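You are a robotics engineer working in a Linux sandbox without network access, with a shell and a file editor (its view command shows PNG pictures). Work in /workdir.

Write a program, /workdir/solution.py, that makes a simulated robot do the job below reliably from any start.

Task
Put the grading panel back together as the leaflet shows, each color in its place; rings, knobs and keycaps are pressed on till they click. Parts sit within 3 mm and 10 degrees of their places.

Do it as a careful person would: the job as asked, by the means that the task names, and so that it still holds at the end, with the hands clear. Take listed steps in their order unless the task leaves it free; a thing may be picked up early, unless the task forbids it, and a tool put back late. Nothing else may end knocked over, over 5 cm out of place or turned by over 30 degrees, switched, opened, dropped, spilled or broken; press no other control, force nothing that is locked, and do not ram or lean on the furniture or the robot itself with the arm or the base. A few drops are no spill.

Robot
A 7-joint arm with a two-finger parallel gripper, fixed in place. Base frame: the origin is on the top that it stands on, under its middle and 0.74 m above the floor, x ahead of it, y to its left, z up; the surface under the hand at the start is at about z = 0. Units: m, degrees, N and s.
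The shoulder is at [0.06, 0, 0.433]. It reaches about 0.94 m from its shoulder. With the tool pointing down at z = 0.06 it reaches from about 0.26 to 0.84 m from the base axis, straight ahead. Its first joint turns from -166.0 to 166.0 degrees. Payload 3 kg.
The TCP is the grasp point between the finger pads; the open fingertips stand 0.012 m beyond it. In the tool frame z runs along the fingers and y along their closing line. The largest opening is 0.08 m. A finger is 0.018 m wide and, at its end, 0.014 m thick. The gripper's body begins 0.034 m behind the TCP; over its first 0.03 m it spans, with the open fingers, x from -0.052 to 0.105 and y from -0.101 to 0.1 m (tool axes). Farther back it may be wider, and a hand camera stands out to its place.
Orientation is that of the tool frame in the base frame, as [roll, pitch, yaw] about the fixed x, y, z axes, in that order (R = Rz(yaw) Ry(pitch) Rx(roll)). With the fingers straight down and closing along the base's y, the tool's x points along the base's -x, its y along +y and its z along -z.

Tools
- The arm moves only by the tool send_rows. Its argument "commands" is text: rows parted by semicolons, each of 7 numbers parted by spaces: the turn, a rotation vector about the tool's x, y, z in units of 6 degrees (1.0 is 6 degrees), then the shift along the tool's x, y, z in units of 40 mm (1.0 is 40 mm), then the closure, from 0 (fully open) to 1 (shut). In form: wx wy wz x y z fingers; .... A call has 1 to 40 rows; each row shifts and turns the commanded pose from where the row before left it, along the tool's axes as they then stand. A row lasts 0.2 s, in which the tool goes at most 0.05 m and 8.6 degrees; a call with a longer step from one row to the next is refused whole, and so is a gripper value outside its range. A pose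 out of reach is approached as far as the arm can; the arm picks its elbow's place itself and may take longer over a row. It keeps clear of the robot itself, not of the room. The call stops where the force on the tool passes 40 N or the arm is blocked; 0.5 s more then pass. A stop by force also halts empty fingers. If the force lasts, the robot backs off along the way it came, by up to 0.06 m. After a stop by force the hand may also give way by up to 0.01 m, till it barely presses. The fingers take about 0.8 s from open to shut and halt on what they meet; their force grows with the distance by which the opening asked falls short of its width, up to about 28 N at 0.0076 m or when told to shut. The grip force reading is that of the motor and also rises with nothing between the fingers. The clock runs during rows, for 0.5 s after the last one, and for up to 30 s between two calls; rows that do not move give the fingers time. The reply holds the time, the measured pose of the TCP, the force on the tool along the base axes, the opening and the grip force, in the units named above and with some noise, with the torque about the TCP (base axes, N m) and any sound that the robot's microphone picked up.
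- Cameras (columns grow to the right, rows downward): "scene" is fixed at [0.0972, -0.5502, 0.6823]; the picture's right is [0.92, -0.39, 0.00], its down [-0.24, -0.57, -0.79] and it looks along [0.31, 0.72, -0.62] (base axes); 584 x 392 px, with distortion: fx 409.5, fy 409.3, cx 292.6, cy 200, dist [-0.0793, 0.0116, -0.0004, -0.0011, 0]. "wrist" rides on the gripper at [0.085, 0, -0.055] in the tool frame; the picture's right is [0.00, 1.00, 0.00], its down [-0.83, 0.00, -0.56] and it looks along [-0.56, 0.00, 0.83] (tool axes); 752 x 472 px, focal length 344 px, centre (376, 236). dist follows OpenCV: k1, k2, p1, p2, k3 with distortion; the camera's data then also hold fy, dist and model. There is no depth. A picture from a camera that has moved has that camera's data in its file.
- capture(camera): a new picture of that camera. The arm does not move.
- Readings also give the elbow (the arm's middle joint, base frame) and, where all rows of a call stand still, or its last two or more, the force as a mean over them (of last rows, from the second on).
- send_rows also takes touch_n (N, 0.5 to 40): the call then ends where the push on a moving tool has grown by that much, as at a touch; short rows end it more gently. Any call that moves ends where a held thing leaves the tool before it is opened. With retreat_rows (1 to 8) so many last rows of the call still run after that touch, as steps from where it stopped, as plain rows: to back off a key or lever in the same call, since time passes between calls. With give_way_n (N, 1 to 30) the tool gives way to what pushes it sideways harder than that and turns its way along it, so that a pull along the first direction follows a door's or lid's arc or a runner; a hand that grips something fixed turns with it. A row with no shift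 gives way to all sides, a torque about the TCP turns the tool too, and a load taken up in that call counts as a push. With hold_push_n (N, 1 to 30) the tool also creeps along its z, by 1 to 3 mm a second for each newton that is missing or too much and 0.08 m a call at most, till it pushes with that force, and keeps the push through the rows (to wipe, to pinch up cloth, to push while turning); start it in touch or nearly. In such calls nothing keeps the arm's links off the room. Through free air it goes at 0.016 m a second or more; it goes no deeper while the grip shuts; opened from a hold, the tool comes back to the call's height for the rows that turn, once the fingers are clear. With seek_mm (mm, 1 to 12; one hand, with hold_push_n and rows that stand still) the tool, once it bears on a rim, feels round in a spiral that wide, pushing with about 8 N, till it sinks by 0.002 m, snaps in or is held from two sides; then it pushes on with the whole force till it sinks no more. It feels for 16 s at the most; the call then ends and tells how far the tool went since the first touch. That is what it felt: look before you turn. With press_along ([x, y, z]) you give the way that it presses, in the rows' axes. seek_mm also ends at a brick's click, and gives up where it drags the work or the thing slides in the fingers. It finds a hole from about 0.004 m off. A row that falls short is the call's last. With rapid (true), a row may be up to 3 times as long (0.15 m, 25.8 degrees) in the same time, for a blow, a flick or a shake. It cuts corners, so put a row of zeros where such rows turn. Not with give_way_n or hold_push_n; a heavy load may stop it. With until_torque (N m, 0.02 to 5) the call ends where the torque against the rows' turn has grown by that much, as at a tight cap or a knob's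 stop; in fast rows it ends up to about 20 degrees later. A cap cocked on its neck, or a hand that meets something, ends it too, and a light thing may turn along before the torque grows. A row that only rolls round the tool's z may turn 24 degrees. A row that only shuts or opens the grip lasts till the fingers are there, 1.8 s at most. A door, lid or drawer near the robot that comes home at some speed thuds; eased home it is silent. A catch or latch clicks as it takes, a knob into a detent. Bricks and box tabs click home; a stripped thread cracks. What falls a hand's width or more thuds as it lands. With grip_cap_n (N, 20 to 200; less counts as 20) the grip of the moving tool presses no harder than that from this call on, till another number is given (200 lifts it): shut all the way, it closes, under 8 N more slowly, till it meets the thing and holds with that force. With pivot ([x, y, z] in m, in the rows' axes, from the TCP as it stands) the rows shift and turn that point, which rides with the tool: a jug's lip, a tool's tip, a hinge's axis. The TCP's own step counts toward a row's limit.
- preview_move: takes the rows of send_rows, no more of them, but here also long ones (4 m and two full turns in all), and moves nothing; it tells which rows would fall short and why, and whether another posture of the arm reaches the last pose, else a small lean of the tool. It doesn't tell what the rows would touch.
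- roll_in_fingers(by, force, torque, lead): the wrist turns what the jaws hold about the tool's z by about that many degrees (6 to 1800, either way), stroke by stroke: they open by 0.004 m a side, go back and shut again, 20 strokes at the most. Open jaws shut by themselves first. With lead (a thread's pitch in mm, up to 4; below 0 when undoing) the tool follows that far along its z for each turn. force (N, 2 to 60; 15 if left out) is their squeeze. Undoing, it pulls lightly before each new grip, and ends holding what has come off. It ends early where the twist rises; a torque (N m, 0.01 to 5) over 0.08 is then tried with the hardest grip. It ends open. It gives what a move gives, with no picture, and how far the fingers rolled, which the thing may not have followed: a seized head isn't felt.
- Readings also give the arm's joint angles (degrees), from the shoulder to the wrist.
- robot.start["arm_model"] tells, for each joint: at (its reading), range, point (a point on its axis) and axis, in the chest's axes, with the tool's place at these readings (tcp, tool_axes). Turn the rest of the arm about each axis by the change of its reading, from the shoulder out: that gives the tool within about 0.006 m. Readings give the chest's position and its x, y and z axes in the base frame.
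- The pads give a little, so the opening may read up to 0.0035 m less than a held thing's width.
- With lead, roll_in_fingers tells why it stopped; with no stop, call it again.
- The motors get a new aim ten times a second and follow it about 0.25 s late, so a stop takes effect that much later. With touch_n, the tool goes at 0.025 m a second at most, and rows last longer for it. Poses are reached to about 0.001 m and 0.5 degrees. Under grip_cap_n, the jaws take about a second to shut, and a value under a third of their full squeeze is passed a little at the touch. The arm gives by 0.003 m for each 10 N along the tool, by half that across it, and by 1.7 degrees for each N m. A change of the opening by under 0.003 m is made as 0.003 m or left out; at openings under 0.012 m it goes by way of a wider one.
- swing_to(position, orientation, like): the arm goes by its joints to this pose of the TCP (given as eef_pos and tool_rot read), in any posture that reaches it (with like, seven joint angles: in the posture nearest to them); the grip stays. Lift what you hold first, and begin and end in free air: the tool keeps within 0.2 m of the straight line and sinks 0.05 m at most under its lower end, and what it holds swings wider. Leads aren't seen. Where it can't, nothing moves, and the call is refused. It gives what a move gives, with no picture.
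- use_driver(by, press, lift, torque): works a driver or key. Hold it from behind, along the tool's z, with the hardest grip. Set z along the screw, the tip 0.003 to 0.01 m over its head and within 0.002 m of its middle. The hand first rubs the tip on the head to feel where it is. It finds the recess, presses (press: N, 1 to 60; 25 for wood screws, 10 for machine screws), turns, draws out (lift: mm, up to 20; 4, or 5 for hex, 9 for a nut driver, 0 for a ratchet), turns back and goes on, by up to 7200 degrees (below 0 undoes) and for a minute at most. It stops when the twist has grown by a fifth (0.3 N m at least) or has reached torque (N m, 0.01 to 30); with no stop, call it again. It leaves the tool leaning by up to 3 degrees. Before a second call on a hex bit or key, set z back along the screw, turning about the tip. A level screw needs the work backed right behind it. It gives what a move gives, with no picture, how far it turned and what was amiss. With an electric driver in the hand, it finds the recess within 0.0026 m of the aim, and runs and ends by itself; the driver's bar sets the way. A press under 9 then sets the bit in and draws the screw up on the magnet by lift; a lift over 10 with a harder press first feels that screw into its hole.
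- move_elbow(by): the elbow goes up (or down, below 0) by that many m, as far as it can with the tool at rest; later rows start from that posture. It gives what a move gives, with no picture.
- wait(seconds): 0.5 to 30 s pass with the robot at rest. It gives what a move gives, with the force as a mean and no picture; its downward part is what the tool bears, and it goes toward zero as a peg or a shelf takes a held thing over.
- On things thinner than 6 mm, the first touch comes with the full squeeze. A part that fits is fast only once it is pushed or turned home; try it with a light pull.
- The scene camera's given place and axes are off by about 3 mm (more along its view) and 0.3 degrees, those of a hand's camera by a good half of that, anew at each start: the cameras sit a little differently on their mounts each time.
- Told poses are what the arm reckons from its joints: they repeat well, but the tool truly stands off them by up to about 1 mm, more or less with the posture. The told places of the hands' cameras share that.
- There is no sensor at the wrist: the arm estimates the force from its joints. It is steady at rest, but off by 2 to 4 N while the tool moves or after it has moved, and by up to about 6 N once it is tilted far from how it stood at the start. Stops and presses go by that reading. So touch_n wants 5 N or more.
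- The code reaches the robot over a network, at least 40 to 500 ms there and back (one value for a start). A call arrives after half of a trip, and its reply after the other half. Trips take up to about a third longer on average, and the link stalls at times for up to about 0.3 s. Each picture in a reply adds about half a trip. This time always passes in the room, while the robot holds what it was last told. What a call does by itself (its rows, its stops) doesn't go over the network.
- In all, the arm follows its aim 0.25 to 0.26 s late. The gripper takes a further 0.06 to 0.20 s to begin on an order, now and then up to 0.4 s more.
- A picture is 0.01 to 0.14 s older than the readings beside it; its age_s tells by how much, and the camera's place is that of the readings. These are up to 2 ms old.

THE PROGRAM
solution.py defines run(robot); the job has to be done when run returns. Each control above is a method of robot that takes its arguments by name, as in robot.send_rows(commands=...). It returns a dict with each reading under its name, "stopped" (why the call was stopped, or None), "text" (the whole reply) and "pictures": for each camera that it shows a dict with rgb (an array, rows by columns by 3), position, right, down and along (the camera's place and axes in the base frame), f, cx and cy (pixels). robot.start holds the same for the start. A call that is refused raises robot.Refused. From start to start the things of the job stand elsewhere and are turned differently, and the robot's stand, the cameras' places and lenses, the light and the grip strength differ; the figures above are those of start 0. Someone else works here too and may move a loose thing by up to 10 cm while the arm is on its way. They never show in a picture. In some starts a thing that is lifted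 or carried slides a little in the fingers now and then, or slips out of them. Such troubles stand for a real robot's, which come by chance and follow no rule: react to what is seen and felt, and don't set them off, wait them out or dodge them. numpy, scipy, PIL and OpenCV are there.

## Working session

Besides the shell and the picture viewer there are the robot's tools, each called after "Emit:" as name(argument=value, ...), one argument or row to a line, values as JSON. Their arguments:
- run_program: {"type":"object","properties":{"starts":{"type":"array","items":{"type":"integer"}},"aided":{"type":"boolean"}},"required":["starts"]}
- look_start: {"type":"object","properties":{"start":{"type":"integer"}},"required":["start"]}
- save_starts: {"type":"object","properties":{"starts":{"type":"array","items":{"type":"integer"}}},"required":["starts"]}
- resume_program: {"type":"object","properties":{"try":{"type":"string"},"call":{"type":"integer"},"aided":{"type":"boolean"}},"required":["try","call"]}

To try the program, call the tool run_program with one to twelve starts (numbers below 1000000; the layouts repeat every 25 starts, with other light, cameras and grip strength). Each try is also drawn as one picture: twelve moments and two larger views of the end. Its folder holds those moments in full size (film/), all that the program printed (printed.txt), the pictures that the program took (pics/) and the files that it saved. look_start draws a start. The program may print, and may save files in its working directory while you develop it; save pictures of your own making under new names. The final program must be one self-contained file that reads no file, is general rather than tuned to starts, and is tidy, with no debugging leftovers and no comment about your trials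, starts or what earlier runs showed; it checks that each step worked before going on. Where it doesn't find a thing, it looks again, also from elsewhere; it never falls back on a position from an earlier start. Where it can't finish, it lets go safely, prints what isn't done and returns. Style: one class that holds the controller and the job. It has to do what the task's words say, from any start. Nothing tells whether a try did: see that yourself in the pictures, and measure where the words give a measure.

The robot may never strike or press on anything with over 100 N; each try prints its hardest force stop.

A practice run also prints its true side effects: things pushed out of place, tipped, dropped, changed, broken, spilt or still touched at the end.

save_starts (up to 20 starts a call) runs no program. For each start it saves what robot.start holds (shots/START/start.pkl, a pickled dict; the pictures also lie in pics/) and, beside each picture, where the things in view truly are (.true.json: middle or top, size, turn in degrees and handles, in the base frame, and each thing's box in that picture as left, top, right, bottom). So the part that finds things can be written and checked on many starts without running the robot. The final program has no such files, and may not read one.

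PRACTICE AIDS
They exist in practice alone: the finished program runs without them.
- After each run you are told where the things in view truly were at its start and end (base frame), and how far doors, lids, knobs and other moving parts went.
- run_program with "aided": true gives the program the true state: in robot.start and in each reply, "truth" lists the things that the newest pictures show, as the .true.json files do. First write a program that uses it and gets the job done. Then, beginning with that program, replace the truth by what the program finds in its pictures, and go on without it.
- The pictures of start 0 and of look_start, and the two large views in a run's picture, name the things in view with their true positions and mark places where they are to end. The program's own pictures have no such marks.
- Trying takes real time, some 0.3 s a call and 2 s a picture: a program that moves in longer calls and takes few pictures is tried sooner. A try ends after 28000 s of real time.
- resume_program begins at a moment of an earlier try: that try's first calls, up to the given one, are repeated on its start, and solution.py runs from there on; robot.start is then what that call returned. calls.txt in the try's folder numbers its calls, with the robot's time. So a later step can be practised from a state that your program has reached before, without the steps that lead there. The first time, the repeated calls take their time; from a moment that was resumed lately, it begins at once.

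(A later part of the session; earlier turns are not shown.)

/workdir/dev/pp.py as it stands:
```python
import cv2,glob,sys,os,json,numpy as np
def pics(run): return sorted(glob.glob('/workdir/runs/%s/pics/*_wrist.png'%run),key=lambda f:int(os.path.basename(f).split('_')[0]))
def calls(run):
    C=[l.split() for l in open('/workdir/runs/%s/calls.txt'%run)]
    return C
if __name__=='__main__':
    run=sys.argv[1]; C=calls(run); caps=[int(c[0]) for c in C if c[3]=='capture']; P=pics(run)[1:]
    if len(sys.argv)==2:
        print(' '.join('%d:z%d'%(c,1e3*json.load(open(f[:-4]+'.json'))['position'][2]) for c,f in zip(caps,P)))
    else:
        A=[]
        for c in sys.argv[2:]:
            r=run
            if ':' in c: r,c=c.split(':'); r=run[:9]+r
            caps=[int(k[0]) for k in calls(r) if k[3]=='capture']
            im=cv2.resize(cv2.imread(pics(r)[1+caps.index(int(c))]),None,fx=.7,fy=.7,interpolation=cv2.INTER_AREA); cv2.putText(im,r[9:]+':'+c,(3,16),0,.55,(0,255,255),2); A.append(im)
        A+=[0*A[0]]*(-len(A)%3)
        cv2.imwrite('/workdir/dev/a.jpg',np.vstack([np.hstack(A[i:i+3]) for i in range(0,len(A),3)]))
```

```bash
cd /workdir && ls runs | tail -15 && cat runs/027_start705/printed.txt | head -60 && python3 dev/pp.py 027_start705
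```

```text
025_start620
025_start622
026_start612
027_start701
027_start703
027_start705
027_start707
027_start709
027_start711
027_start713
027_start715
027_start717
027_start719
027_start721
027_start723
orange keycap: the hand met something on its way to the part
orange keycap: the hand met something on its way to the part
orange keycap: the hand met something on its way to the part
orange keycap: the hand met something on its way to the part
orange keycap: the hand met something on its way to the part
orange keycap: the hand met something on its way to the part
orange keycap: the hand met something on its way to the part
orange keycap: the hand met something on its way to the part
orange keycap: the hand met something on its way to the part
orange keycap: the hand met something on its way to the part
orange keycap: the hand met something on its way to the part
orange keycap: the hand met something on its way to the part
orange keycap: the hand met something on its way to the part
orange keycap: the hand met something on its way to the part
orange keycap: the hand met something on its way to the part
orange keycap: the hand met something on its way to the part
orange keycap: the hand met something on its way to the part
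orange keycap: the hand met something on its way to the part
orange keycap: the hand met something on its way to the part
orange keycap: the hand met something on its way to the part
Not done: one orange keycap is not on its seat.
4:z260 7:z260 10:z260 13:z260 17:z393 19:z393 21:z425 23:z425 25:z425 27:z393 29:z384 31:z384 35:z143 37:z83 42:z146 47:z160 51:z143 53:z84 58:z146 64:z160 68:z143 70:z83 75:z145 81:z160 86:z151 88:z93 94:z171 104:z152 106:z94 112:z170 123:z152 125:z94 131:z171 141:z135 143:z76 149:z155 160:z152 162:z93 168:z172 177:z134 179:z75 184:z154 194:z135 196:z75 201:z155 211:z152 213:z93 219:z172 229:z164 236:z187 245:z133 247:z73 252:z153 262:z151 264:z92 270:z170 279:z133 281:z73 286:z154 296:z161 298:z120 304:z162 312:z132 314:z73 320:z155 329:z134 331:z75 337:z153 348:z163 355:z186 365:z133 371:z410 375:z133 381:z411 386:z157 388:z101 394:z179 404:z133 410:z411 414:z133 420:z410 424:z134 430:z410 434:z134 440:z410 444:z134 450:z410 454:z133 460:z410 464:z134 470:z409 474:z134 480:z409 484:z134 490:z409 494:z133 500:z409 504:z134 510:z409 514:z134 520:z409 524:z133 530:z408 534:z133 540:z408 544:z134 550:z408 554:z133 560:z409 564:z133 570:z408 574:z133 580:z408
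```

```bash
cd /workdir && cat src/a_head.py src/b_init.py
```

```text
"""Reassembles the grading panel in the order of its leaflet.

The hand camera finds the panel by its print and calibrates itself on it. Each part is
then found by its outline and colour, gripped (with a leaning hand where the arm's own
stand or its reach demand that), set on its seat and pressed till it clicks. A part that
has moved or slipped is looked for again.
Lengths are in m, angles in degrees, forces in N.
"""
from contextlib import suppress
from itertools import islice
from types import SimpleNamespace as Record

import cv2
import numpy as np
from scipy.optimize import least_squares, linear_sum_assignment
from scipy.spatial.transform import Rotation

UP = np.array([0.0, 0.0, 1.0])
NONE = np.zeros(3)

# The parts. profile: (half width, height over the foot) from the foot up; faces: the same
# for the edges of a pale top; tips: how far over the foot the fingertips grip; seated:
# height of the foot on the panel; entry: how far over that the part meets its post;
# presses: the pushes to try in turn, as (force, mm to feel round for the post).
KINDS = {
    "ball": Record(width=0.034, height=0.034, tips=0.0125, seated=0.012, entry=0.018, profile=None),
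    "ring": Record(width=0.058, height=0.014, tips=0.005, seated=0.0265, entry=0.005,
                   profile=[(0.029, 0.0), (0.029, 0.0125), (0.0275, 0.014)],
                   faces=[(0.0292, 0.0124), (0.0159, 0.011)], presses=[(22, 0), (28, 4), (28, 0)]),
    "knob": Record(width=0.018, height=0.019, tips=0.005, seated=0.029, entry=0.009,
                   profile=[(0.009, 0.0), (0.009, 0.0182), (0.0082, 0.019)],
                   faces=[(0.0089, 0.0187)], presses=[(20, 4), (27, 0)]),
    "keycap": Record(width=0.019, height=0.015, tips=0.003, seated=0.0295, entry=0.005,
                     profile=[(0.0094, 0.0), (0.0094, 0.010), (0.0079, 0.015)], presses=[(20, 4), (27, 0)]),
}
HUES = {"knob": {"red": 0, "green": 112, "blue": 226},
        "keycap": {"orange": 23, "yellow": 50, "teal": 172, "purple": 278}}
# How light the balls look against the tray, and the rough colours for drawing the panel.
LIGHTNESS = {"black": 0.35, "grey": 0.85, "white": 1.3}
PAINT = {"black": (45, 45, 48), "grey": (115, 115, 120), "white": (205, 200, 195),
         "silver": (170, 170, 170), "red": (165, 45, 40), "green": (60, 125, 50),
         "blue": (45, 65, 150), "yellow": (185, 155, 45), "teal": (45, 135, 125),
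         "orange": (185, 90, 40), "purple": (105, 55, 135), "panel": (65, 65, 68)}

# The panel in its own frame: u along the rows, v from the trackballs toward the knobs.
PANEL_HALF = np.array([0.145, 0.090])
PANEL_TOP = 0.026
TRAY_FLOOR = 0.004
TRAY_RIM = 0.010
KNOBS = ["red", "green", "blue", "white", "white", "white"]
KEYS = ["yellow", "yellow", "teal", "teal", "orange", "orange", "purple", "purple"]
WELL_UV = [(0.092 * (i - 1), -0.047) for i in range(3)]
KNOB_UV = [(0.0459 * (i - 2.5), 0.06705) for i in range(6)]
KEY_UV = [(0.03296 * (i - 3.5), 0.0201) for i in range(8)]
# The leaflet's steps, each a list of (kind, colour, place).
LEAFLET = [
    [("ball", colour, uv) for colour, uv in zip(["black", "grey", "white"], WELL_UV)],
    [("ring", "silver", uv) for uv in WELL_UV],
    [("knob", KNOBS[i], KNOB_UV[i]) for i in range(0, 3)],
    [("knob", KNOBS[i], KNOB_UV[i]) for i in range(3, 6)],
    [("keycap", KEYS[i], KEY_UV[i]) for i in range(0, 4)],
    [("keycap", KEYS[i], KEY_UV[i]) for i in range(4, 8)],
]
# The marks printed on the panel, as (form, colour, place).
MARKS = ([("circle", colour, uv) for colour, uv in zip(KNOBS, KNOB_UV)]
         + [("bar", colour, (u, 0.00715)) for colour, (u, _) in zip(KEYS, KEY_UV)]
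         + [(form, "white", (0.0919 * i - 0.1101, -0.0822))
            for i, form in enumerate(["loop", "loop", "dot"])])
# What stands on a bare seat, as (half width, top).
POSTS = {"ball": (0.021, 0.030), "knob": (0.0035, 0.038), "keycap": (0.0045, 0.034)}

# The robot: its shoulder, the radius of its trunk, the plate that it stands on, and boxes
# round the hand in the tool frame, each as its lowest and highest corner.
SHOULDER = np.array([0.06, 0.0, 0.433])
TRUNK = 0.10
PLATE = ((-0.2, -0.132, 0.07), (0.149, 0.218, 0.10))
HAND = [((-0.019, -0.094, -0.050), (0.019, 0.094, -0.034)),
        ((-0.020, -0.101, -0.100), (0.020, 0.101, -0.050)),
        ((-0.052, -0.022, -0.100), (-0.020, 0.022, -0.047)),
        ((0.077, -0.012, -0.096), (0.093, 0.012, -0.054)),
        ((0.068, -0.018, -0.089), (0.102, 0.018, -0.061))]
WRIST = ((-0.05, -0.05, -0.27), (0.05, 0.05, -0.10))
# One finger, with y counted outward from its pad.
FINGER = [((-0.009, 0.0, -0.006), (0.009, 0.014, 0.012)),
          ((-0.010, 0.006, -0.020), (0.010, 0.021, -0.006)),
          ((-0.0105, 0.010, -0.036), (0.0105, 0.027, -0.020))]
FULL_OPENING = 0.08
CAMERA_PITCH = 34.3
SWELL = 0.3
CARRY_HEIGHT = 0.09
SURVEY_HEIGHT = 0.33
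LEANS = (0, 12, -12, 20, -20, 28, 36, 44, 48, 52, 56)
# The room between a pad and a part, before taking it and after letting it go.
PICK_GAP = 0.007
RELEASE_GAP = 0.003
# How far the hand backs off a part to look at it.
HOVER = 0.06
# Beyond this distance from the robot, tall things like the leaflet may stand behind the parts.
OPEN_GROUND = 0.40
# The time on the robot's clock after which nothing more is tried.
PATIENCE = 3000


def turn(axis, degrees):
    return Rotation.from_rotvec(np.radians(degrees) * np.asarray(axis, float)).as_matrix()


def unit(vectors):
    return vectors / (np.linalg.norm(vectors, axis=-1, keepdims=True) + 1e-12)


def wrap(angle, period=360.0):
    return (angle + period / 2) % period - period / 2


def heading(degrees):
    return np.array([np.cos(np.radians(degrees)), np.sin(np.radians(degrees)), 0.0])


def polar(point):
    """Distance and bearing of a point from the shoulder axis."""
    x, y = np.asarray(point)[:2] - SHOULDER[:2]
    return np.hypot(x, y), np.degrees(np.arctan2(y, x))


def tool_pose(position, yaw, lean=0.0):
    """A pose with the camera's side facing yaw and the fingers leaning toward that side.

    twist is the yaw against the arm's bearing. Both are counted as the last joint winds,
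    so that no turn from one yaw to another leads through that joint's stop.
    """
    axes = turn(UP, yaw) @ np.diag([1.0, -1.0, -1.0]) @ turn((0, 1, 0), lean)
    bearing = polar(position - 0.2 * axes[:, 2])[1]
    twist = (yaw - bearing - 45) % 360 + 45
    return Record(position=np.array(position, float), yaw=bearing + twist, lean=lean, axes=axes, twist=twist)


def shifted(pose, by):
    return tool_pose(pose.position + by, pose.yaw, pose.lean)


def backed(pose, distance):
    return shifted(pose, -distance * pose.axes[:, 2])


def between(start, goal, share):
    return tool_pose(*(getattr(start, key) * (1 - share) + getattr(goal, key) * share
                       for key in ("position", "yaw", "lean")))


def in_open(pose, height=None):
    """The pose moved to a distance from the robot at which the hand can turn freely."""
    distance, bearing = polar(pose.position)
    height = pose.position[2] if height is None else height
    wanted = np.clip(distance, 0.30 if height < 0.13 else 0.34, 0.70)
    return shifted(pose, (wanted - distance) * heading(bearing) + (height - pose.position[2]) * UP)


def high_pose(distance, bearing, twist=180, lean=0.0):
    return tool_pose(np.r_[SHOULDER[:2], SURVEY_HEIGHT] + distance * heading(bearing), bearing + twist, lean)


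def lookout(target):
    """A high pose from which the camera sees a point on the table."""
    distance, bearing = polar(target)
    stand = np.clip(distance - 0.12, 0.35, 0.52)
    lean = CAMERA_PITCH - np.degrees(np.arctan2(distance - stand + 0.10, SURVEY_HEIGHT + 0.08))
    return high_pose(stand, bearing, lean=np.clip(lean, 0, 40))


def wrist_line(pose):
    """The line from the shoulder to the wrist: its least length, and its angle to the fingers."""
    x, y, z = pose.axes.T @ (backed(pose, 0.21).position - SHOULDER)
    across = np.hypot(x, y) - 0.088
    return np.hypot(across, z), np.degrees(np.arctan2(across, z))


def cramp(pose):
    """How near a grip is to folding the elbow or bending the wrist to its stop; 4 is too near."""
    return max(0.0, (0.235 - wrist_line(backed(pose, HOVER))[0]) / 0.008, (43 - wrist_line(pose)[1]) / 1.5)


def as_text(rows):
    return "; ".join(" ".join(f"{value:.5f}" for value in row) for row in rows)


def camera_axes(picture):
    return Rotation.from_matrix(np.stack([picture[key] for key in ("right", "down", "along")], 1)).as_matrix()


def box_points(box, spacing=1.0):
    """Points on the surface of a box."""
    ticks = [np.linspace(a, b, 2 + int((b - a) / spacing)) for a, b in zip(*box)]
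    points = np.stack(np.meshgrid(*ticks), -1).reshape(-1, 3)
    return points[(np.isclose(points, box[0]) | np.isclose(points, box[1])).any(1)]


def off_plate(points):
    """How near the nearest of the points comes to the robot's plate."""
    return np.maximum(PLATE[0] - points, points - PLATE[1]).max(1).min()


def overhang(pose):
    """How far the hovering hand and wrist reach out over the ground behind a grip, the low parts counting most."""
    points = np.vstack([box_points(box) for box in (*HAND, WRIST)]) @ pose.axes.T + backed(pose, HOVER).position
    outmost = np.max(np.hypot(*(points - SHOULDER).T[:2]) - 0.5 * points[:, 2])
    return max(0.0, outmost - max(polar(pose.position)[0] + 0.05, OPEN_GROUND))


def finger_points(opening, side, spacing=1.0):
    points = np.vstack([box_points(box, spacing) for box in FINGER])
    return (points + (0, opening / 2, 0)) * (1, side, 1)


def rim(half, z, square=False, count=32):
    """A level circle or square round the z axis."""
    angles = np.arange(count) * 2 * np.pi / count
    xy = np.stack([np.cos(angles), np.sin(angles)], 1)
    if square:
        xy /= np.abs(xy).max(1, keepdims=True)
    return np.c_[half * xy, np.full(count, z)]


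def project(view, points):
    """Pixel indices of points in the base frame."""
    local = (points - view.origin) @ view.axes
    return view.centre + view.focal * local[..., :2] / np.maximum(local[..., 2:], 1e-3)


def on_level(view, pixels, z):
    """Where the rays through these pixels meet the height z."""
    flat = (np.asarray(pixels, float) - view.centre) / view.focal
    rays = np.concatenate([flat, np.ones_like(flat[..., :1])], -1) @ view.axes.T
    return view.origin + rays * (z - view.origin[2]) / np.minimum(rays[..., 2:], -1e-3)


def sample(image, pixels):
    """Values of an image at a 2-D array of pixels; zero outside of it."""
    return cv2.remap(image, np.clip(pixels, -1e4, 1e4).astype(np.float32), None, cv2.INTER_LINEAR)


def vertex(before, middle, after):
    """Offset of the peak of a parabola through three samples."""
    return np.clip(0.5 * (before - after) / np.minimum(before - 2 * middle + after, -1e-9), -1, 1)


def opponents(rgb):
    """Brightness and two colour axes."""
    return np.float32(rgb) @ np.float32([[1 / 3, 1 / 3, 1 / 3], [0.9, -0.9, 0], [0.45, 0.45, -0.9]]).T


def tones(rgb):
    return opponents(np.log(np.float32(rgb) + 25))


class PanelJob:
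    """The controller, what it knows of the table, and the steps of the job."""

    def __init__(self, robot):
        self.robot = robot
        self.state = robot.start
        self.aim = self.measured()
        self.closure = 0.0
        self.clicked = False
        camera = robot.start["pictures"]["wrist"]
        self.mount_axes = self.aim.axes.T @ camera_axes(camera)
        self.mount_place = self.aim.axes.T @ (camera["position"] - self.aim.position)
        self.mount_error = np.zeros(6)
        self.panel = None
        self.steps = [[Record(kind=kind, colour=colour, uv=uv, done=False) for kind, colour, uv in step]
                      for step in LEAFLET]
        self.seats = [seat for step in self.steps for seat in step]
        self.parts = []
        self.free_spots = []
        self.stray_grips = []
        self.held = None
        self.last_place = self.aim.position
        self.scans = 0

    # ---------------------------------------------------------------- the arm

    def measured(self):
        """The pose of the tool as the arm reads it."""
        axes = Rotation.from_euler("xyz", self.state["tool_rot"], degrees=True).as_matrix()
        pose = tool_pose(self.state["eef_pos"], np.degrees(np.arctan2(axes[0, 1], -axes[1, 1])),
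                         np.degrees(np.arcsin(axes[2, 0])))
        pose.axes = axes
        return pose

    def rows(self, poses, stride, swing):
        """Rows from the commanded pose through these poses, in steps of at most stride and swing."""
        rows, last = [], self.aim
        for start, goal in zip([self.aim] + poses, poses):
            count = int(np.ceil(max(np.linalg.norm(goal.position - start.position) / stride,
                                    np.hypot(goal.yaw - start.yaw, goal.lean - start.lean) / swing) - 1e-6))
            for index in range(count):
                pose = between(start, goal, (index + 1) / count)
                spin = Rotation.from_matrix(last.axes.T @ pose.axes).as_rotvec(degrees=True)
                shift = last.axes.T @ (pose.position - last.position)
                rows.append([*spin / 6, *shift / 0.04, self.closure])
                last = pose
        return rows

    def still(self, count=1):
        return [[0, 0, 0, 0, 0, 0, self.closure]] * count

    def send(self, rows, **options):
        """Sends rows, listens for a click and checks that a held part is still there."""
        for first in range(0, len(rows), 40):
            self.state = self.robot.send_rows(commands=as_text(rows[first:first + 40]), **options)
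            self.clicked |= any(sound in str(self.state.get("heard")) for sound in ("snap", "click"))
            if self.held and self.state["opening"] < 0.6 * KINDS[self.held.kind].width:
                self.aim = self.measured()
                self.held, self.last_place = None, self.aim.position
                raise RuntimeError("the part slipped out of the fingers")
            if self.state["stopped"]:
                break

    def move(self, *poses, stride=0.045, **options):
        """Moves through the poses; true if the last one was reached without a stop."""
        self.send(self.rows(list(poses), stride, 7.5) + self.still(), **options)
        now, goal = self.measured(), poses[-1]
        miss = np.linalg.norm(now.position - goal.position)
        askew = np.degrees(Rotation.from_matrix(now.axes.T @ goal.axes).magnitude())
        self.aim = now if self.state["stopped"] or miss > 0.0015 or askew > 0.7 else goal
        return not self.state["stopped"] and miss < 0.01 and askew < 4

    def go(self, *poses, **options):
        """Moves through free air."""
        if not self.move(*poses, **options):
            raise RuntimeError(self.state["stopped"] or "a pose was out of reach")

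    def settle(self, pose):
        """Takes out what the tool stands off a pose that it has gone to."""
        now = self.measured()
        if np.linalg.norm((now.position - pose.position)[:2]) > 0.0005:
            self.aim = now
            self.go(pose)

    def set_opening(self, opening):
        self.closure = float(np.clip(1 - opening / FULL_OPENING, 0, 1))
        self.send(self.still())

    def in_reach(self, poses):
        """Whether the arm can go through these poses from where it is."""
        try:
            reply = self.robot.preview_move(commands=as_text(self.rows(poses, 0.3, 45) + self.still()))
        except self.robot.Refused:
            return False
        return "fall short" not in reply["text"]

    def route(self, goal):
        """A way to a pose that keeps above the parts and off the robot's stand."""
        height = max(self.aim.position[2], goal.position[2], CARRY_HEIGHT)
        start, end = (in_open(pose, height) for pose in (self.aim, goal))
        across = [in_open(between(start, end, share), height) for share in (0.25, 0.5, 0.75)]
        return [in_open(self.aim), start, *across, end, in_open(goal), goal]

    def travel(self, goal):
        self.go(*self.route(goal))

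    def swing(self, goal):
        """Rises and goes to a high pose by the joints, which brings the elbow back to the top.

        It goes in short arcs, as the arm would find its own way for a long one, blind to the room.
        """
        distance, here = polar(self.aim.position)
        if self.aim.position[2] < SURVEY_HEIGHT - 0.03:
            self.move(in_open(self.aim), high_pose(np.clip(distance, 0.42, 0.52), here, self.aim.twist))
        there = polar(goal.position)[1]
        bearings = np.linspace(here, there, 2 + int(abs(there - here) / 55))[1:-1]
        for pose in [high_pose(0.42, bearing) for bearing in bearings] + [goal]:
            try:
                self.state = self.robot.swing_to(
                    position=pose.position.tolist(),
                    orientation=Rotation.from_matrix(pose.axes).as_euler("xyz", degrees=True).tolist(),
                    like=[float(pose.yaw - pose.twist), 0.0, 0.0, 140.0, 0.0, 60.0, float(180 - pose.twist)])
                self.aim = self.measured()
            except self.robot.Refused:
                self.move(*self.route(pose))
```

```bash
cd /workdir && cat src/e_plan.py src/f_job.py
```

```text
    # ---------------------------------------------------------------- planning grips

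    @staticmethod
    def grip_pose(part, yaw, lean):
        """The pose at which the pads lie on a part's axis, the fingertips just over its foot."""
        kind = KINDS[part.kind]
        if part.kind == "keycap":
            yaw += wrap(np.degrees(np.arctan2(part.axes[1, 0], part.axes[0, 0])) - yaw, 90)
        pad = 0.009 * (np.cos(np.radians(lean)) + abs(np.sin(np.radians(lean))))
        return backed(tool_pose(part.centre + (kind.tips + pad - kind.height / 2) * UP, yaw, lean), 0.003)

    def standing_parts(self):
        """The loose parts that the hand has to keep clear of."""
        return [part for part in self.parts if part.sure or part.trust > 0.6]

    def obstacles(self, target):
        """Upright cylinders round what stands near a target, as rows of x, y, radius and top."""
        rows = [[*self.on_panel(self.panel, seat.uv)[:2], *POSTS[seat.kind]]
                for seat in self.seats if seat.kind in POSTS and not seat.done]
        for part in self.standing_parts() + [self.seated_part(seat) for seat in self.seats if seat.done]:
            kind = KINDS[part.kind]
            radius = kind.width * (0.62 if part.kind == "keycap" else 0.5)
            rows.append([*part.centre[:2], radius, part.centre[2] + kind.height / 2])
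        rows = np.reshape(rows, (-1, 4))
        distance = np.linalg.norm(rows[:, :2] - target.centre[:2], axis=1)
        return rows[(distance > 0.008) & (distance < 0.2)]

    def clearance(self, target, pose, gap):
        """The least room round the hand, open for a part, on its way in to a pose."""
        opening = KINDS[target.kind].width + 2 * gap
        fingers = np.vstack([finger_points(opening, side, 0.006) for side in (-1, 1)])
        hand = np.vstack([box_points(box, 0.008) for box in HAND])
        points = np.vstack([fingers, hand]) @ pose.axes.T + pose.position
        way = np.vstack([points[::3] + step for step in (0.015 * UP, -0.03 * pose.axes[:, 2])] + [points])
        rooms = [off_plate(way), np.hypot(*(way[way[:, 2] > PLATE[0][2]] - SHOULDER).T[:2]).min() - TRUNK]
        low = points[points[:, 2] < 0.065]
        for x, y, radius, top in self.obstacles(target):
            rooms.append(np.maximum(np.hypot(low[:, 0] - x, low[:, 1] - y) - radius, low[:, 2] - top).min())
        beside = (abs(self.panel_uv(points)) - PANEL_HALF).max(1)
        over_panel = np.maximum(beside, points[:, 2] - PANEL_TOP)
        rooms.append(over_panel.min() + 0.008 * (beside[0] < 0))
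        rooms.append(min(over_panel[len(fingers):].min(), points[len(fingers):, 2].min() - TRAY_FLOOR))
        return min(rooms)

    def hidden(self, target, pose):
        """Whether the robot's plate would hide a target from the camera with the tool at a pose."""
        return off_plate(np.linspace(pose.position + pose.axes @ self.mount_place, target.centre, 30)) < 0.008

    def grips(self, target, gap, leans=LEANS):
        """The poses at which the hand has room to hold a part, the easiest first."""
        poses = []
        for lean in leans:
            for yaw in range(0, 360, 90 if target.kind == "keycap" else 15):
                pose = self.grip_pose(target, yaw, lean)
                if 80 < pose.twist < 375 and wrist_line(pose)[0] < 0.708 and cramp(pose) < 4:
                    room = self.clearance(target, pose, gap)
                    pose.target, pose.gap = target, gap
                    pose.cost = (abs(lean) / 10 + 0.5 * (lean < 0) + abs(pose.twist - 180) / 180
                                 + max(0.0, 0.01 - room) / 0.004 + cramp(pose) + overhang(pose) / 0.015
                                 + self.hidden(target, pose) + 3 * self.hidden(target, backed(pose, HOVER)))
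                    if room > 0.002:
                        poses.append(pose)
        return sorted(poses, key=lambda pose: pose.cost)

    def reachable(self, pose):
        """Whether the arm gets to a grip by way of its hovering pose, with a little to spare."""
        if not hasattr(pose, "reachable"):
            pose.reachable = self.in_reach(self.route(backed(pose, HOVER)) + [
                shifted(pose, 0.015 * UP), pose, shifted(pose, -0.003 * UP)])
        return pose.reachable

    def pair(self, picks, places):
        """The easiest pick for which there is a place with the same lean."""
        pairs = [(pick, place) for pick in picks for place in places if pick.lean == place.lean]
        for pick, place in sorted(pairs, key=lambda pair: pair[0].cost + pair[1].cost):
            if self.reachable(pick) and self.reachable(place):
                return pick
        return None

    def roughness(self, part, yaw):
        """How strong a line, such as a tray's rim, runs where the fingers come down beside a part."""
        kind = KINDS[part.kind]
        grounds = [sighting.ground for sighting in part.sightings if self.same(sighting, part)]
        if kind.tips > TRAY_RIM or not grounds:
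            return 0.0
        along, out = np.meshgrid((-0.009, 0.0, 0.009), kind.width / 2 + np.arange(0.001, 0.022, 0.001))
        points = np.vstack([along[..., None] * heading(yaw) + out[..., None] * heading(yaw + side)
                            for side in (-90, 90)]) + np.r_[part.centre[:2], TRAY_RIM]
        return np.mean([sample(ground.lines, project(ground, points)).max() for ground in grounds])

    def pick_grips(self, part):
        """The poses for taking a loose part; those on rough ground or like one that has failed count as hard."""
        picks = self.grips(part, PICK_GAP) or self.grips(part, RELEASE_GAP)
        for pick in picks:
            pick.cost += np.interp(self.roughness(part, pick.yaw), (0.03, 0.07, 0.25), (0, 2, 3))
            pick.cost += 2 * sum(np.cos(np.radians(pick.yaw - grip.yaw)) ** 2 for grip in part.failed_grips)
        return picks

    def seat_grips(self, seat):
        """The poses for holding a part on its seat; steep leans only if nothing else reaches it."""
        places = self.grips(self.seated_part(seat), RELEASE_GAP)
        gentle = [place for place in places if abs(place.lean) <= 28]
        return gentle if any(map(self.reachable, gentle)) else places

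    def spot_grips(self, part, leans):
        """The poses for standing a part where an earlier one stood, best in easy reach."""
        targets = [Record(kind=part.kind, colour=part.colour, axes=turn(UP, polar(spot.centre)[1]),
                          centre=spot.centre + (KINDS[part.kind].height - KINDS[spot.kind].height) / 2 * UP)
                   for spot in self.free_spots if (spot.kind == "ball") == (part.kind == "ball")]
        targets = [target for target in targets if self.is_free(target)]
        easy = [target for target in targets if 0.25 < polar(target.centre)[0] < 0.72] or targets
        nearest = sorted(easy, key=lambda target: np.linalg.norm(target.centre - part.centre))[:4]
        return sorted((pose for target in nearest for pose in self.grips(target, PICK_GAP, leans)),
                      key=lambda pose: pose.cost)

    def is_free(self, target):
        return self.on_table(target.centre) and not any(
            self.overlap(target, part, 0.01) for part in self.standing_parts())

    # ---------------------------------------------------------------- handling a part

    def carried(self, view):
        """The held part as it should stand in a picture."""
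        return Record(kind=self.held.kind, colour=self.held.colour, axes=view.tool_axes @ self.held.axes,
                      centre=view.tool + view.tool_axes @ self.held.centre)

    def holding_pose(self, target, yaw):
        """The pose at which the held part stands where the target does."""
        pose = self.grip_pose(target, yaw, self.held.grip.lean)
        return tool_pose(target.centre - pose.axes @ self.held.centre, pose.yaw, pose.lean)

    def forget(self, part):
        self.parts = [other for other in self.parts if other is not part]

    def reach_for(self, part, grip):
        """Looks at a part from just above and brings the open fingers round it; returns its fit."""
        gap = grip.gap
        self.closure = 1 - (KINDS[part.kind].width + 2 * gap) / FULL_OPENING
        self.travel(backed(grip, HOVER))
        above = self.look()
        if part.stray:
            vars(part).update(vars(self.fit_part([above], part, [(0.001 * axis, NONE, 1) for axis in np.eye(3)])))
            present = part.quality > 0.45
        else:
            self.note(above)
            present = any(other is part for other in self.parts)
        if not present:
            raise RuntimeError("the part is no longer where it was seen")
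        grip = self.grip_pose(part, grip.yaw, grip.lean)
        if self.clearance(part, grip, gap) < 0:
            raise RuntimeError("something stands in the hand's way")
        self.move(backed(grip, 0.035), grip, touch_n=10)
        if np.linalg.norm(self.aim.position - grip.position) > 0.004:
            raise RuntimeError("the hand met something on its way to the part")
        if self.hidden(part, grip):
            return part
        freedoms = [(0.001 * unit(part.centre - above.origin), NONE, 4),
                    ((0.001, 0, 0), NONE, 0.3), ((0, 0.001, 0), NONE, 0.3)]
        fit = self.fit_part([self.look()], part, freedoms, (8, 5, 3, 2, 2))
        if fit.quality < 0.35:
            self.forget(part)
            raise RuntimeError("the part is not between the fingers")
        grip = self.grip_pose(fit, grip.yaw, grip.lean)
        if np.linalg.norm(self.measured().position - grip.position) > 0.0015:
            self.move(grip, touch_n=10)
        if self.measured().position[2] > grip.position[2] + 0.0025:
            raise RuntimeError("a finger stands on something beside the part")
        return fit

    def pick_up(self, part, grip):
        """Takes a loose part and lifts it."""
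        self.last_place = part.centre
        part.failed_grips.append(grip)
        fit = self.reach_for(part, grip)
        self.set_opening(0.0)
        if not 0 < KINDS[part.kind].width - self.state["opening"] < 0.0035:
            raise RuntimeError("the fingers did not close on the part as they should")
        now, grip = self.measured(), self.grip_pose(fit, grip.yaw, grip.lean)
        grip.target = fit
        self.held = Record(kind=part.kind, colour=part.colour, grip=grip, sightings=part.sightings, regrip=part.stray,
                           centre=now.axes.T @ (fit.centre - now.position) * (1, 0, 1),
                           axes=grip.axes.T @ turn(UP, grip.yaw))
        self.forget(part)
        if not part.stray:
            self.free_spots.append(fit)
        self.go(shifted(backed(grip, 0.006), 0.006 * UP), backed(grip, HOVER))

    def let_go(self):
        """Opens the fingers and backs the hand away."""
        width = KINDS[self.held.kind].width if self.held else self.state["opening"]
        self.held = None
        self.set_opening(width + 2 * RELEASE_GAP)
        self.move(backed(self.aim, HOVER))

    def set_down(self):
        """Stands the held part on a free spot, or else where it came from, to be taken anew."""
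        held = self.held
        part = Record(kind=held.kind, colour=held.colour, centre=self.aim.position)
        place = next(filter(self.reachable, self.spot_grips(part, [held.grip.lean])), held.grip)
        self.travel(backed(place, HOVER))
        self.note(self.look())
        if not self.is_free(place.target):
            raise RuntimeError("the spot for the part is taken")
        pose = self.holding_pose(place.target, place.yaw)
        self.go(shifted(pose, 0.015 * UP))
        self.lower(shifted(pose, -0.006 * UP))
        self.let_go()
        self.last_place = place.target.centre
        self.parts.append(self.new_part(kind=held.kind, colour=held.colour, centre=place.target.centre,
                                        axes=place.target.axes, sure=True, sightings=held.sightings))

    def lower(self, pose):
        """Goes slowly down toward a pose till the held part bears on something."""
        self.move(pose, stride=0.0015, touch_n=6)

    def press(self, force, seek):
        """Pushes straight down with a force, first feeling round for the post if seek is given."""
        options = {"seek_mm": seek} if seek else {}
        self.send(self.still(5 if seek else 10), hold_push_n=force,
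                  press_along=(self.aim.axes.T @ -UP).tolist(), **options)
        self.aim = self.measured()

    def holds_fast(self):
        """Tries the held part with a light pull; a loose one comes up off its seat."""
        self.send(self.still(3))
        self.move(shifted(self.aim, 0.012 * UP), stride=0.001, touch_n=7)
        return bool(self.state["stopped"]) and self.state["wrist_force"][2] < -6

    def ball_in_well(self, seat):
        """Whether a picture shows a ball in a well; an empty one is darker than even the black ball."""
        view = self.look()
        ball = self.fit_part([view], self.seated_part(seat), [(0.001 * axis, NONE, 0.7) for axis in np.eye(3)])
        face, ground = self.shade(view, ball)
        return ball.quality > 0.7 or face.mean() > 0.35 * ground.mean()

    def hover_at(self, seat):
        """Brings the held part over its seat and returns the grip to put it on with, if there is one."""
        places = [place for place in self.seat_grips(seat) if place.lean == self.held.grip.lean]
        place = next(filter(self.reachable, places), None)
        if place:
            self.travel(backed(shifted(place, 0.02 * UP), 0.035))
        return place

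    def put_on(self, seat, place):
        """Sets the held part on its seat and presses it till it clicks."""
        kind = KINDS[seat.kind]
        self.held.regrip = True
        home = self.holding_pose(self.seated_part(seat), place.yaw)
        above = shifted(home, (kind.entry + 0.008) * UP)
        self.go(above)
        self.settle(above)
        if seat.kind == "ball":
            self.lower(shifted(home, 0.009 * UP))
            self.let_go()
            seat.done = self.ball_in_well(seat)
            return
        self.clicked = False
        self.lower(shifted(home, -0.003 * UP))
        for force, seek in kind.presses:
            if not self.clicked:
                self.press(force, seek)
        if not (self.clicked or self.holds_fast()):
            raise RuntimeError("the part did not click")
        seat.done = True
        self.let_go()

    # ---------------------------------------------------------------- the job

    def fetch_stray(self):
        """Picks up a ring that has fallen on or against something, by its level diameter, if there is one."""
        ring = len(self.stray_grips) < 6 and self.find_stray()
        if not ring:
            return False
        picks = [pick for pick in self.pick_grips(ring) if abs(ring.axes[:, 2] @ pick.axes[:, 1]) < 0.12]
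        pick = self.pair(picks, self.spot_grips(ring, {pick.lean for pick in picks}))
        if pick:
            self.pick_up(ring, pick)
        return bool(pick)

    def fetch(self, seat):
        """Picks up a part for a seat, if it can with a lean of the hand that suits the seat."""
        alike = [other for other in self.steps[0] if not other.done] if seat.kind == "ball" else [seat]
        self.survey(alike, self.last_place)
        parts = sorted(self.sure_parts(seat), key=lambda part: (len(part.failed_grips) // 2,
                                                                abs(polar(part.centre)[0] - 0.45)))
        if not parts:
            raise RuntimeError("the part was not found")
        places = self.seat_grips(seat)
        if not any(map(self.reachable, places)):
            raise RuntimeError("the seat is out of reach")
        for part in parts:
            picks = self.pick_grips(part)
            pick = self.pair(picks, places) or self.pair(picks, self.spot_grips(part, {pick.lean for pick in picks}))
            if pick:
                self.pick_up(part, pick)
                return
        self.last_place = parts[0].centre
        raise RuntimeError("no grip on the part is in reach")

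    def deliver(self, seat):
        """Puts the held part on its seat, or sets it down if it has to be gripped anew."""
        place = self.belongs(self.held, seat) and not self.held.regrip and self.hover_at(seat)
        if place and not self.track_panel(self.look(), 2):
            self.refind_panel()
            place = self.hover_at(seat)
        if place:
            self.put_on(seat, place)
        else:
            self.set_down()

    def get_clear(self):
        """Takes the hand up from whatever it is at."""
        if self.aim.position[2] < 0.07:
            if self.held:
                self.move(shifted(self.aim, 0.015 * UP), backed(shifted(self.aim, 0.02 * UP), 0.035))
            else:
                self.let_go()
        self.swing(lookout(self.last_place))

    def fill(self, seat):
        """Brings a part to a seat, starting over where something goes amiss."""
        for _ in range(6):
            if seat.done or self.state["t"] > PATIENCE:
                return
            try:
                if not self.held and not (seat.kind == "ring" and self.fetch_stray()):
                    self.fetch(seat)
                self.deliver(seat)
            except (RuntimeError, self.robot.Refused) as trouble:
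                print(f"{seat.colour} {seat.kind}: {trouble}")
                self.recover()

    def recover(self):
        with suppress(RuntimeError, self.robot.Refused):
            self.get_clear()
            self.note(self.look())

    def ready(self, seat):
        """Whether a seat is still bare and, if it is a ring's, its ball is in."""
        return not seat.done and not (seat.kind == "ring" and any(
            ball.uv == seat.uv and not ball.done for ball in self.steps[0]))

    def assemble(self):
        """Finds the panel and the parts and goes through the leaflet's steps."""
        if not self.search_panel(self.make_view(self.robot.start["pictures"]["wrist"])):
            self.search_table(self.aim.position)
        self.calibrate()
        self.survey(self.seats, self.panel)
        for step in self.steps:
            if step[0].kind != "ball":
                step = sorted(step, key=lambda seat: polar(self.seated_part(seat).centre)[0])
            for seat in 2 * step:
                if self.ready(seat):
                    self.fill(seat)
        for seat in filter(self.ready, self.seats):
            self.fill(seat)
        self.last_place = self.panel[:3]

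    def finish(self):
        """Sets down what is still held, takes the hand up and tells what is not done."""
        for _ in range(3):
            if self.held:
                with suppress(RuntimeError, self.robot.Refused):
                    self.get_clear()
                    self.set_down()
        with suppress(RuntimeError, self.robot.Refused):
            self.get_clear()
        for seat in self.seats:
            if not seat.done:
                print(f"Not done: one {seat.colour} {seat.kind} is not on its seat.")

    def run(self):
        try:
            self.assemble()
        except (RuntimeError, self.robot.Refused) as trouble:
            print(f"Stopped: {trouble}")
        finally:
            self.finish()


def run(robot):
    PanelJob(robot).run()
```

```bash
cd /workdir && python3 dev/pp.py 027_start705 365 375 371 404 && sed -n 360,385p runs/027_start705/calls.txt | cut -c1-400; ls runs/027_start705
```

```text
360 515.7 s send_rows
361 516.9 s send_rows
362 517.1 s preview_move
363 517.3 s preview_move
364 520.7 s send_rows
365 520.9 s capture
366 524.3 s send_rows
367 525.3 s send_rows
368 526.5 s send_rows
369 528.6 s send_rows
370 530.9 s swing_to
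371 531.0 s capture
372 531.4 s preview_move
373 531.6 s preview_move
374 536.0 s send_rows
375 536.0 s capture
376 539.3 s send_rows
377 540.3 s send_rows
378 541.5 s send_rows
379 543.4 s send_rows
380 546.0 s swing_to
381 546.1 s capture
382 546.4 s preview_move
383 546.6 s preview_move
384 546.7 s preview_move
385 549.9 s send_rows
calls.txt
film
film.png
pics
printed.txt
solution.py
```

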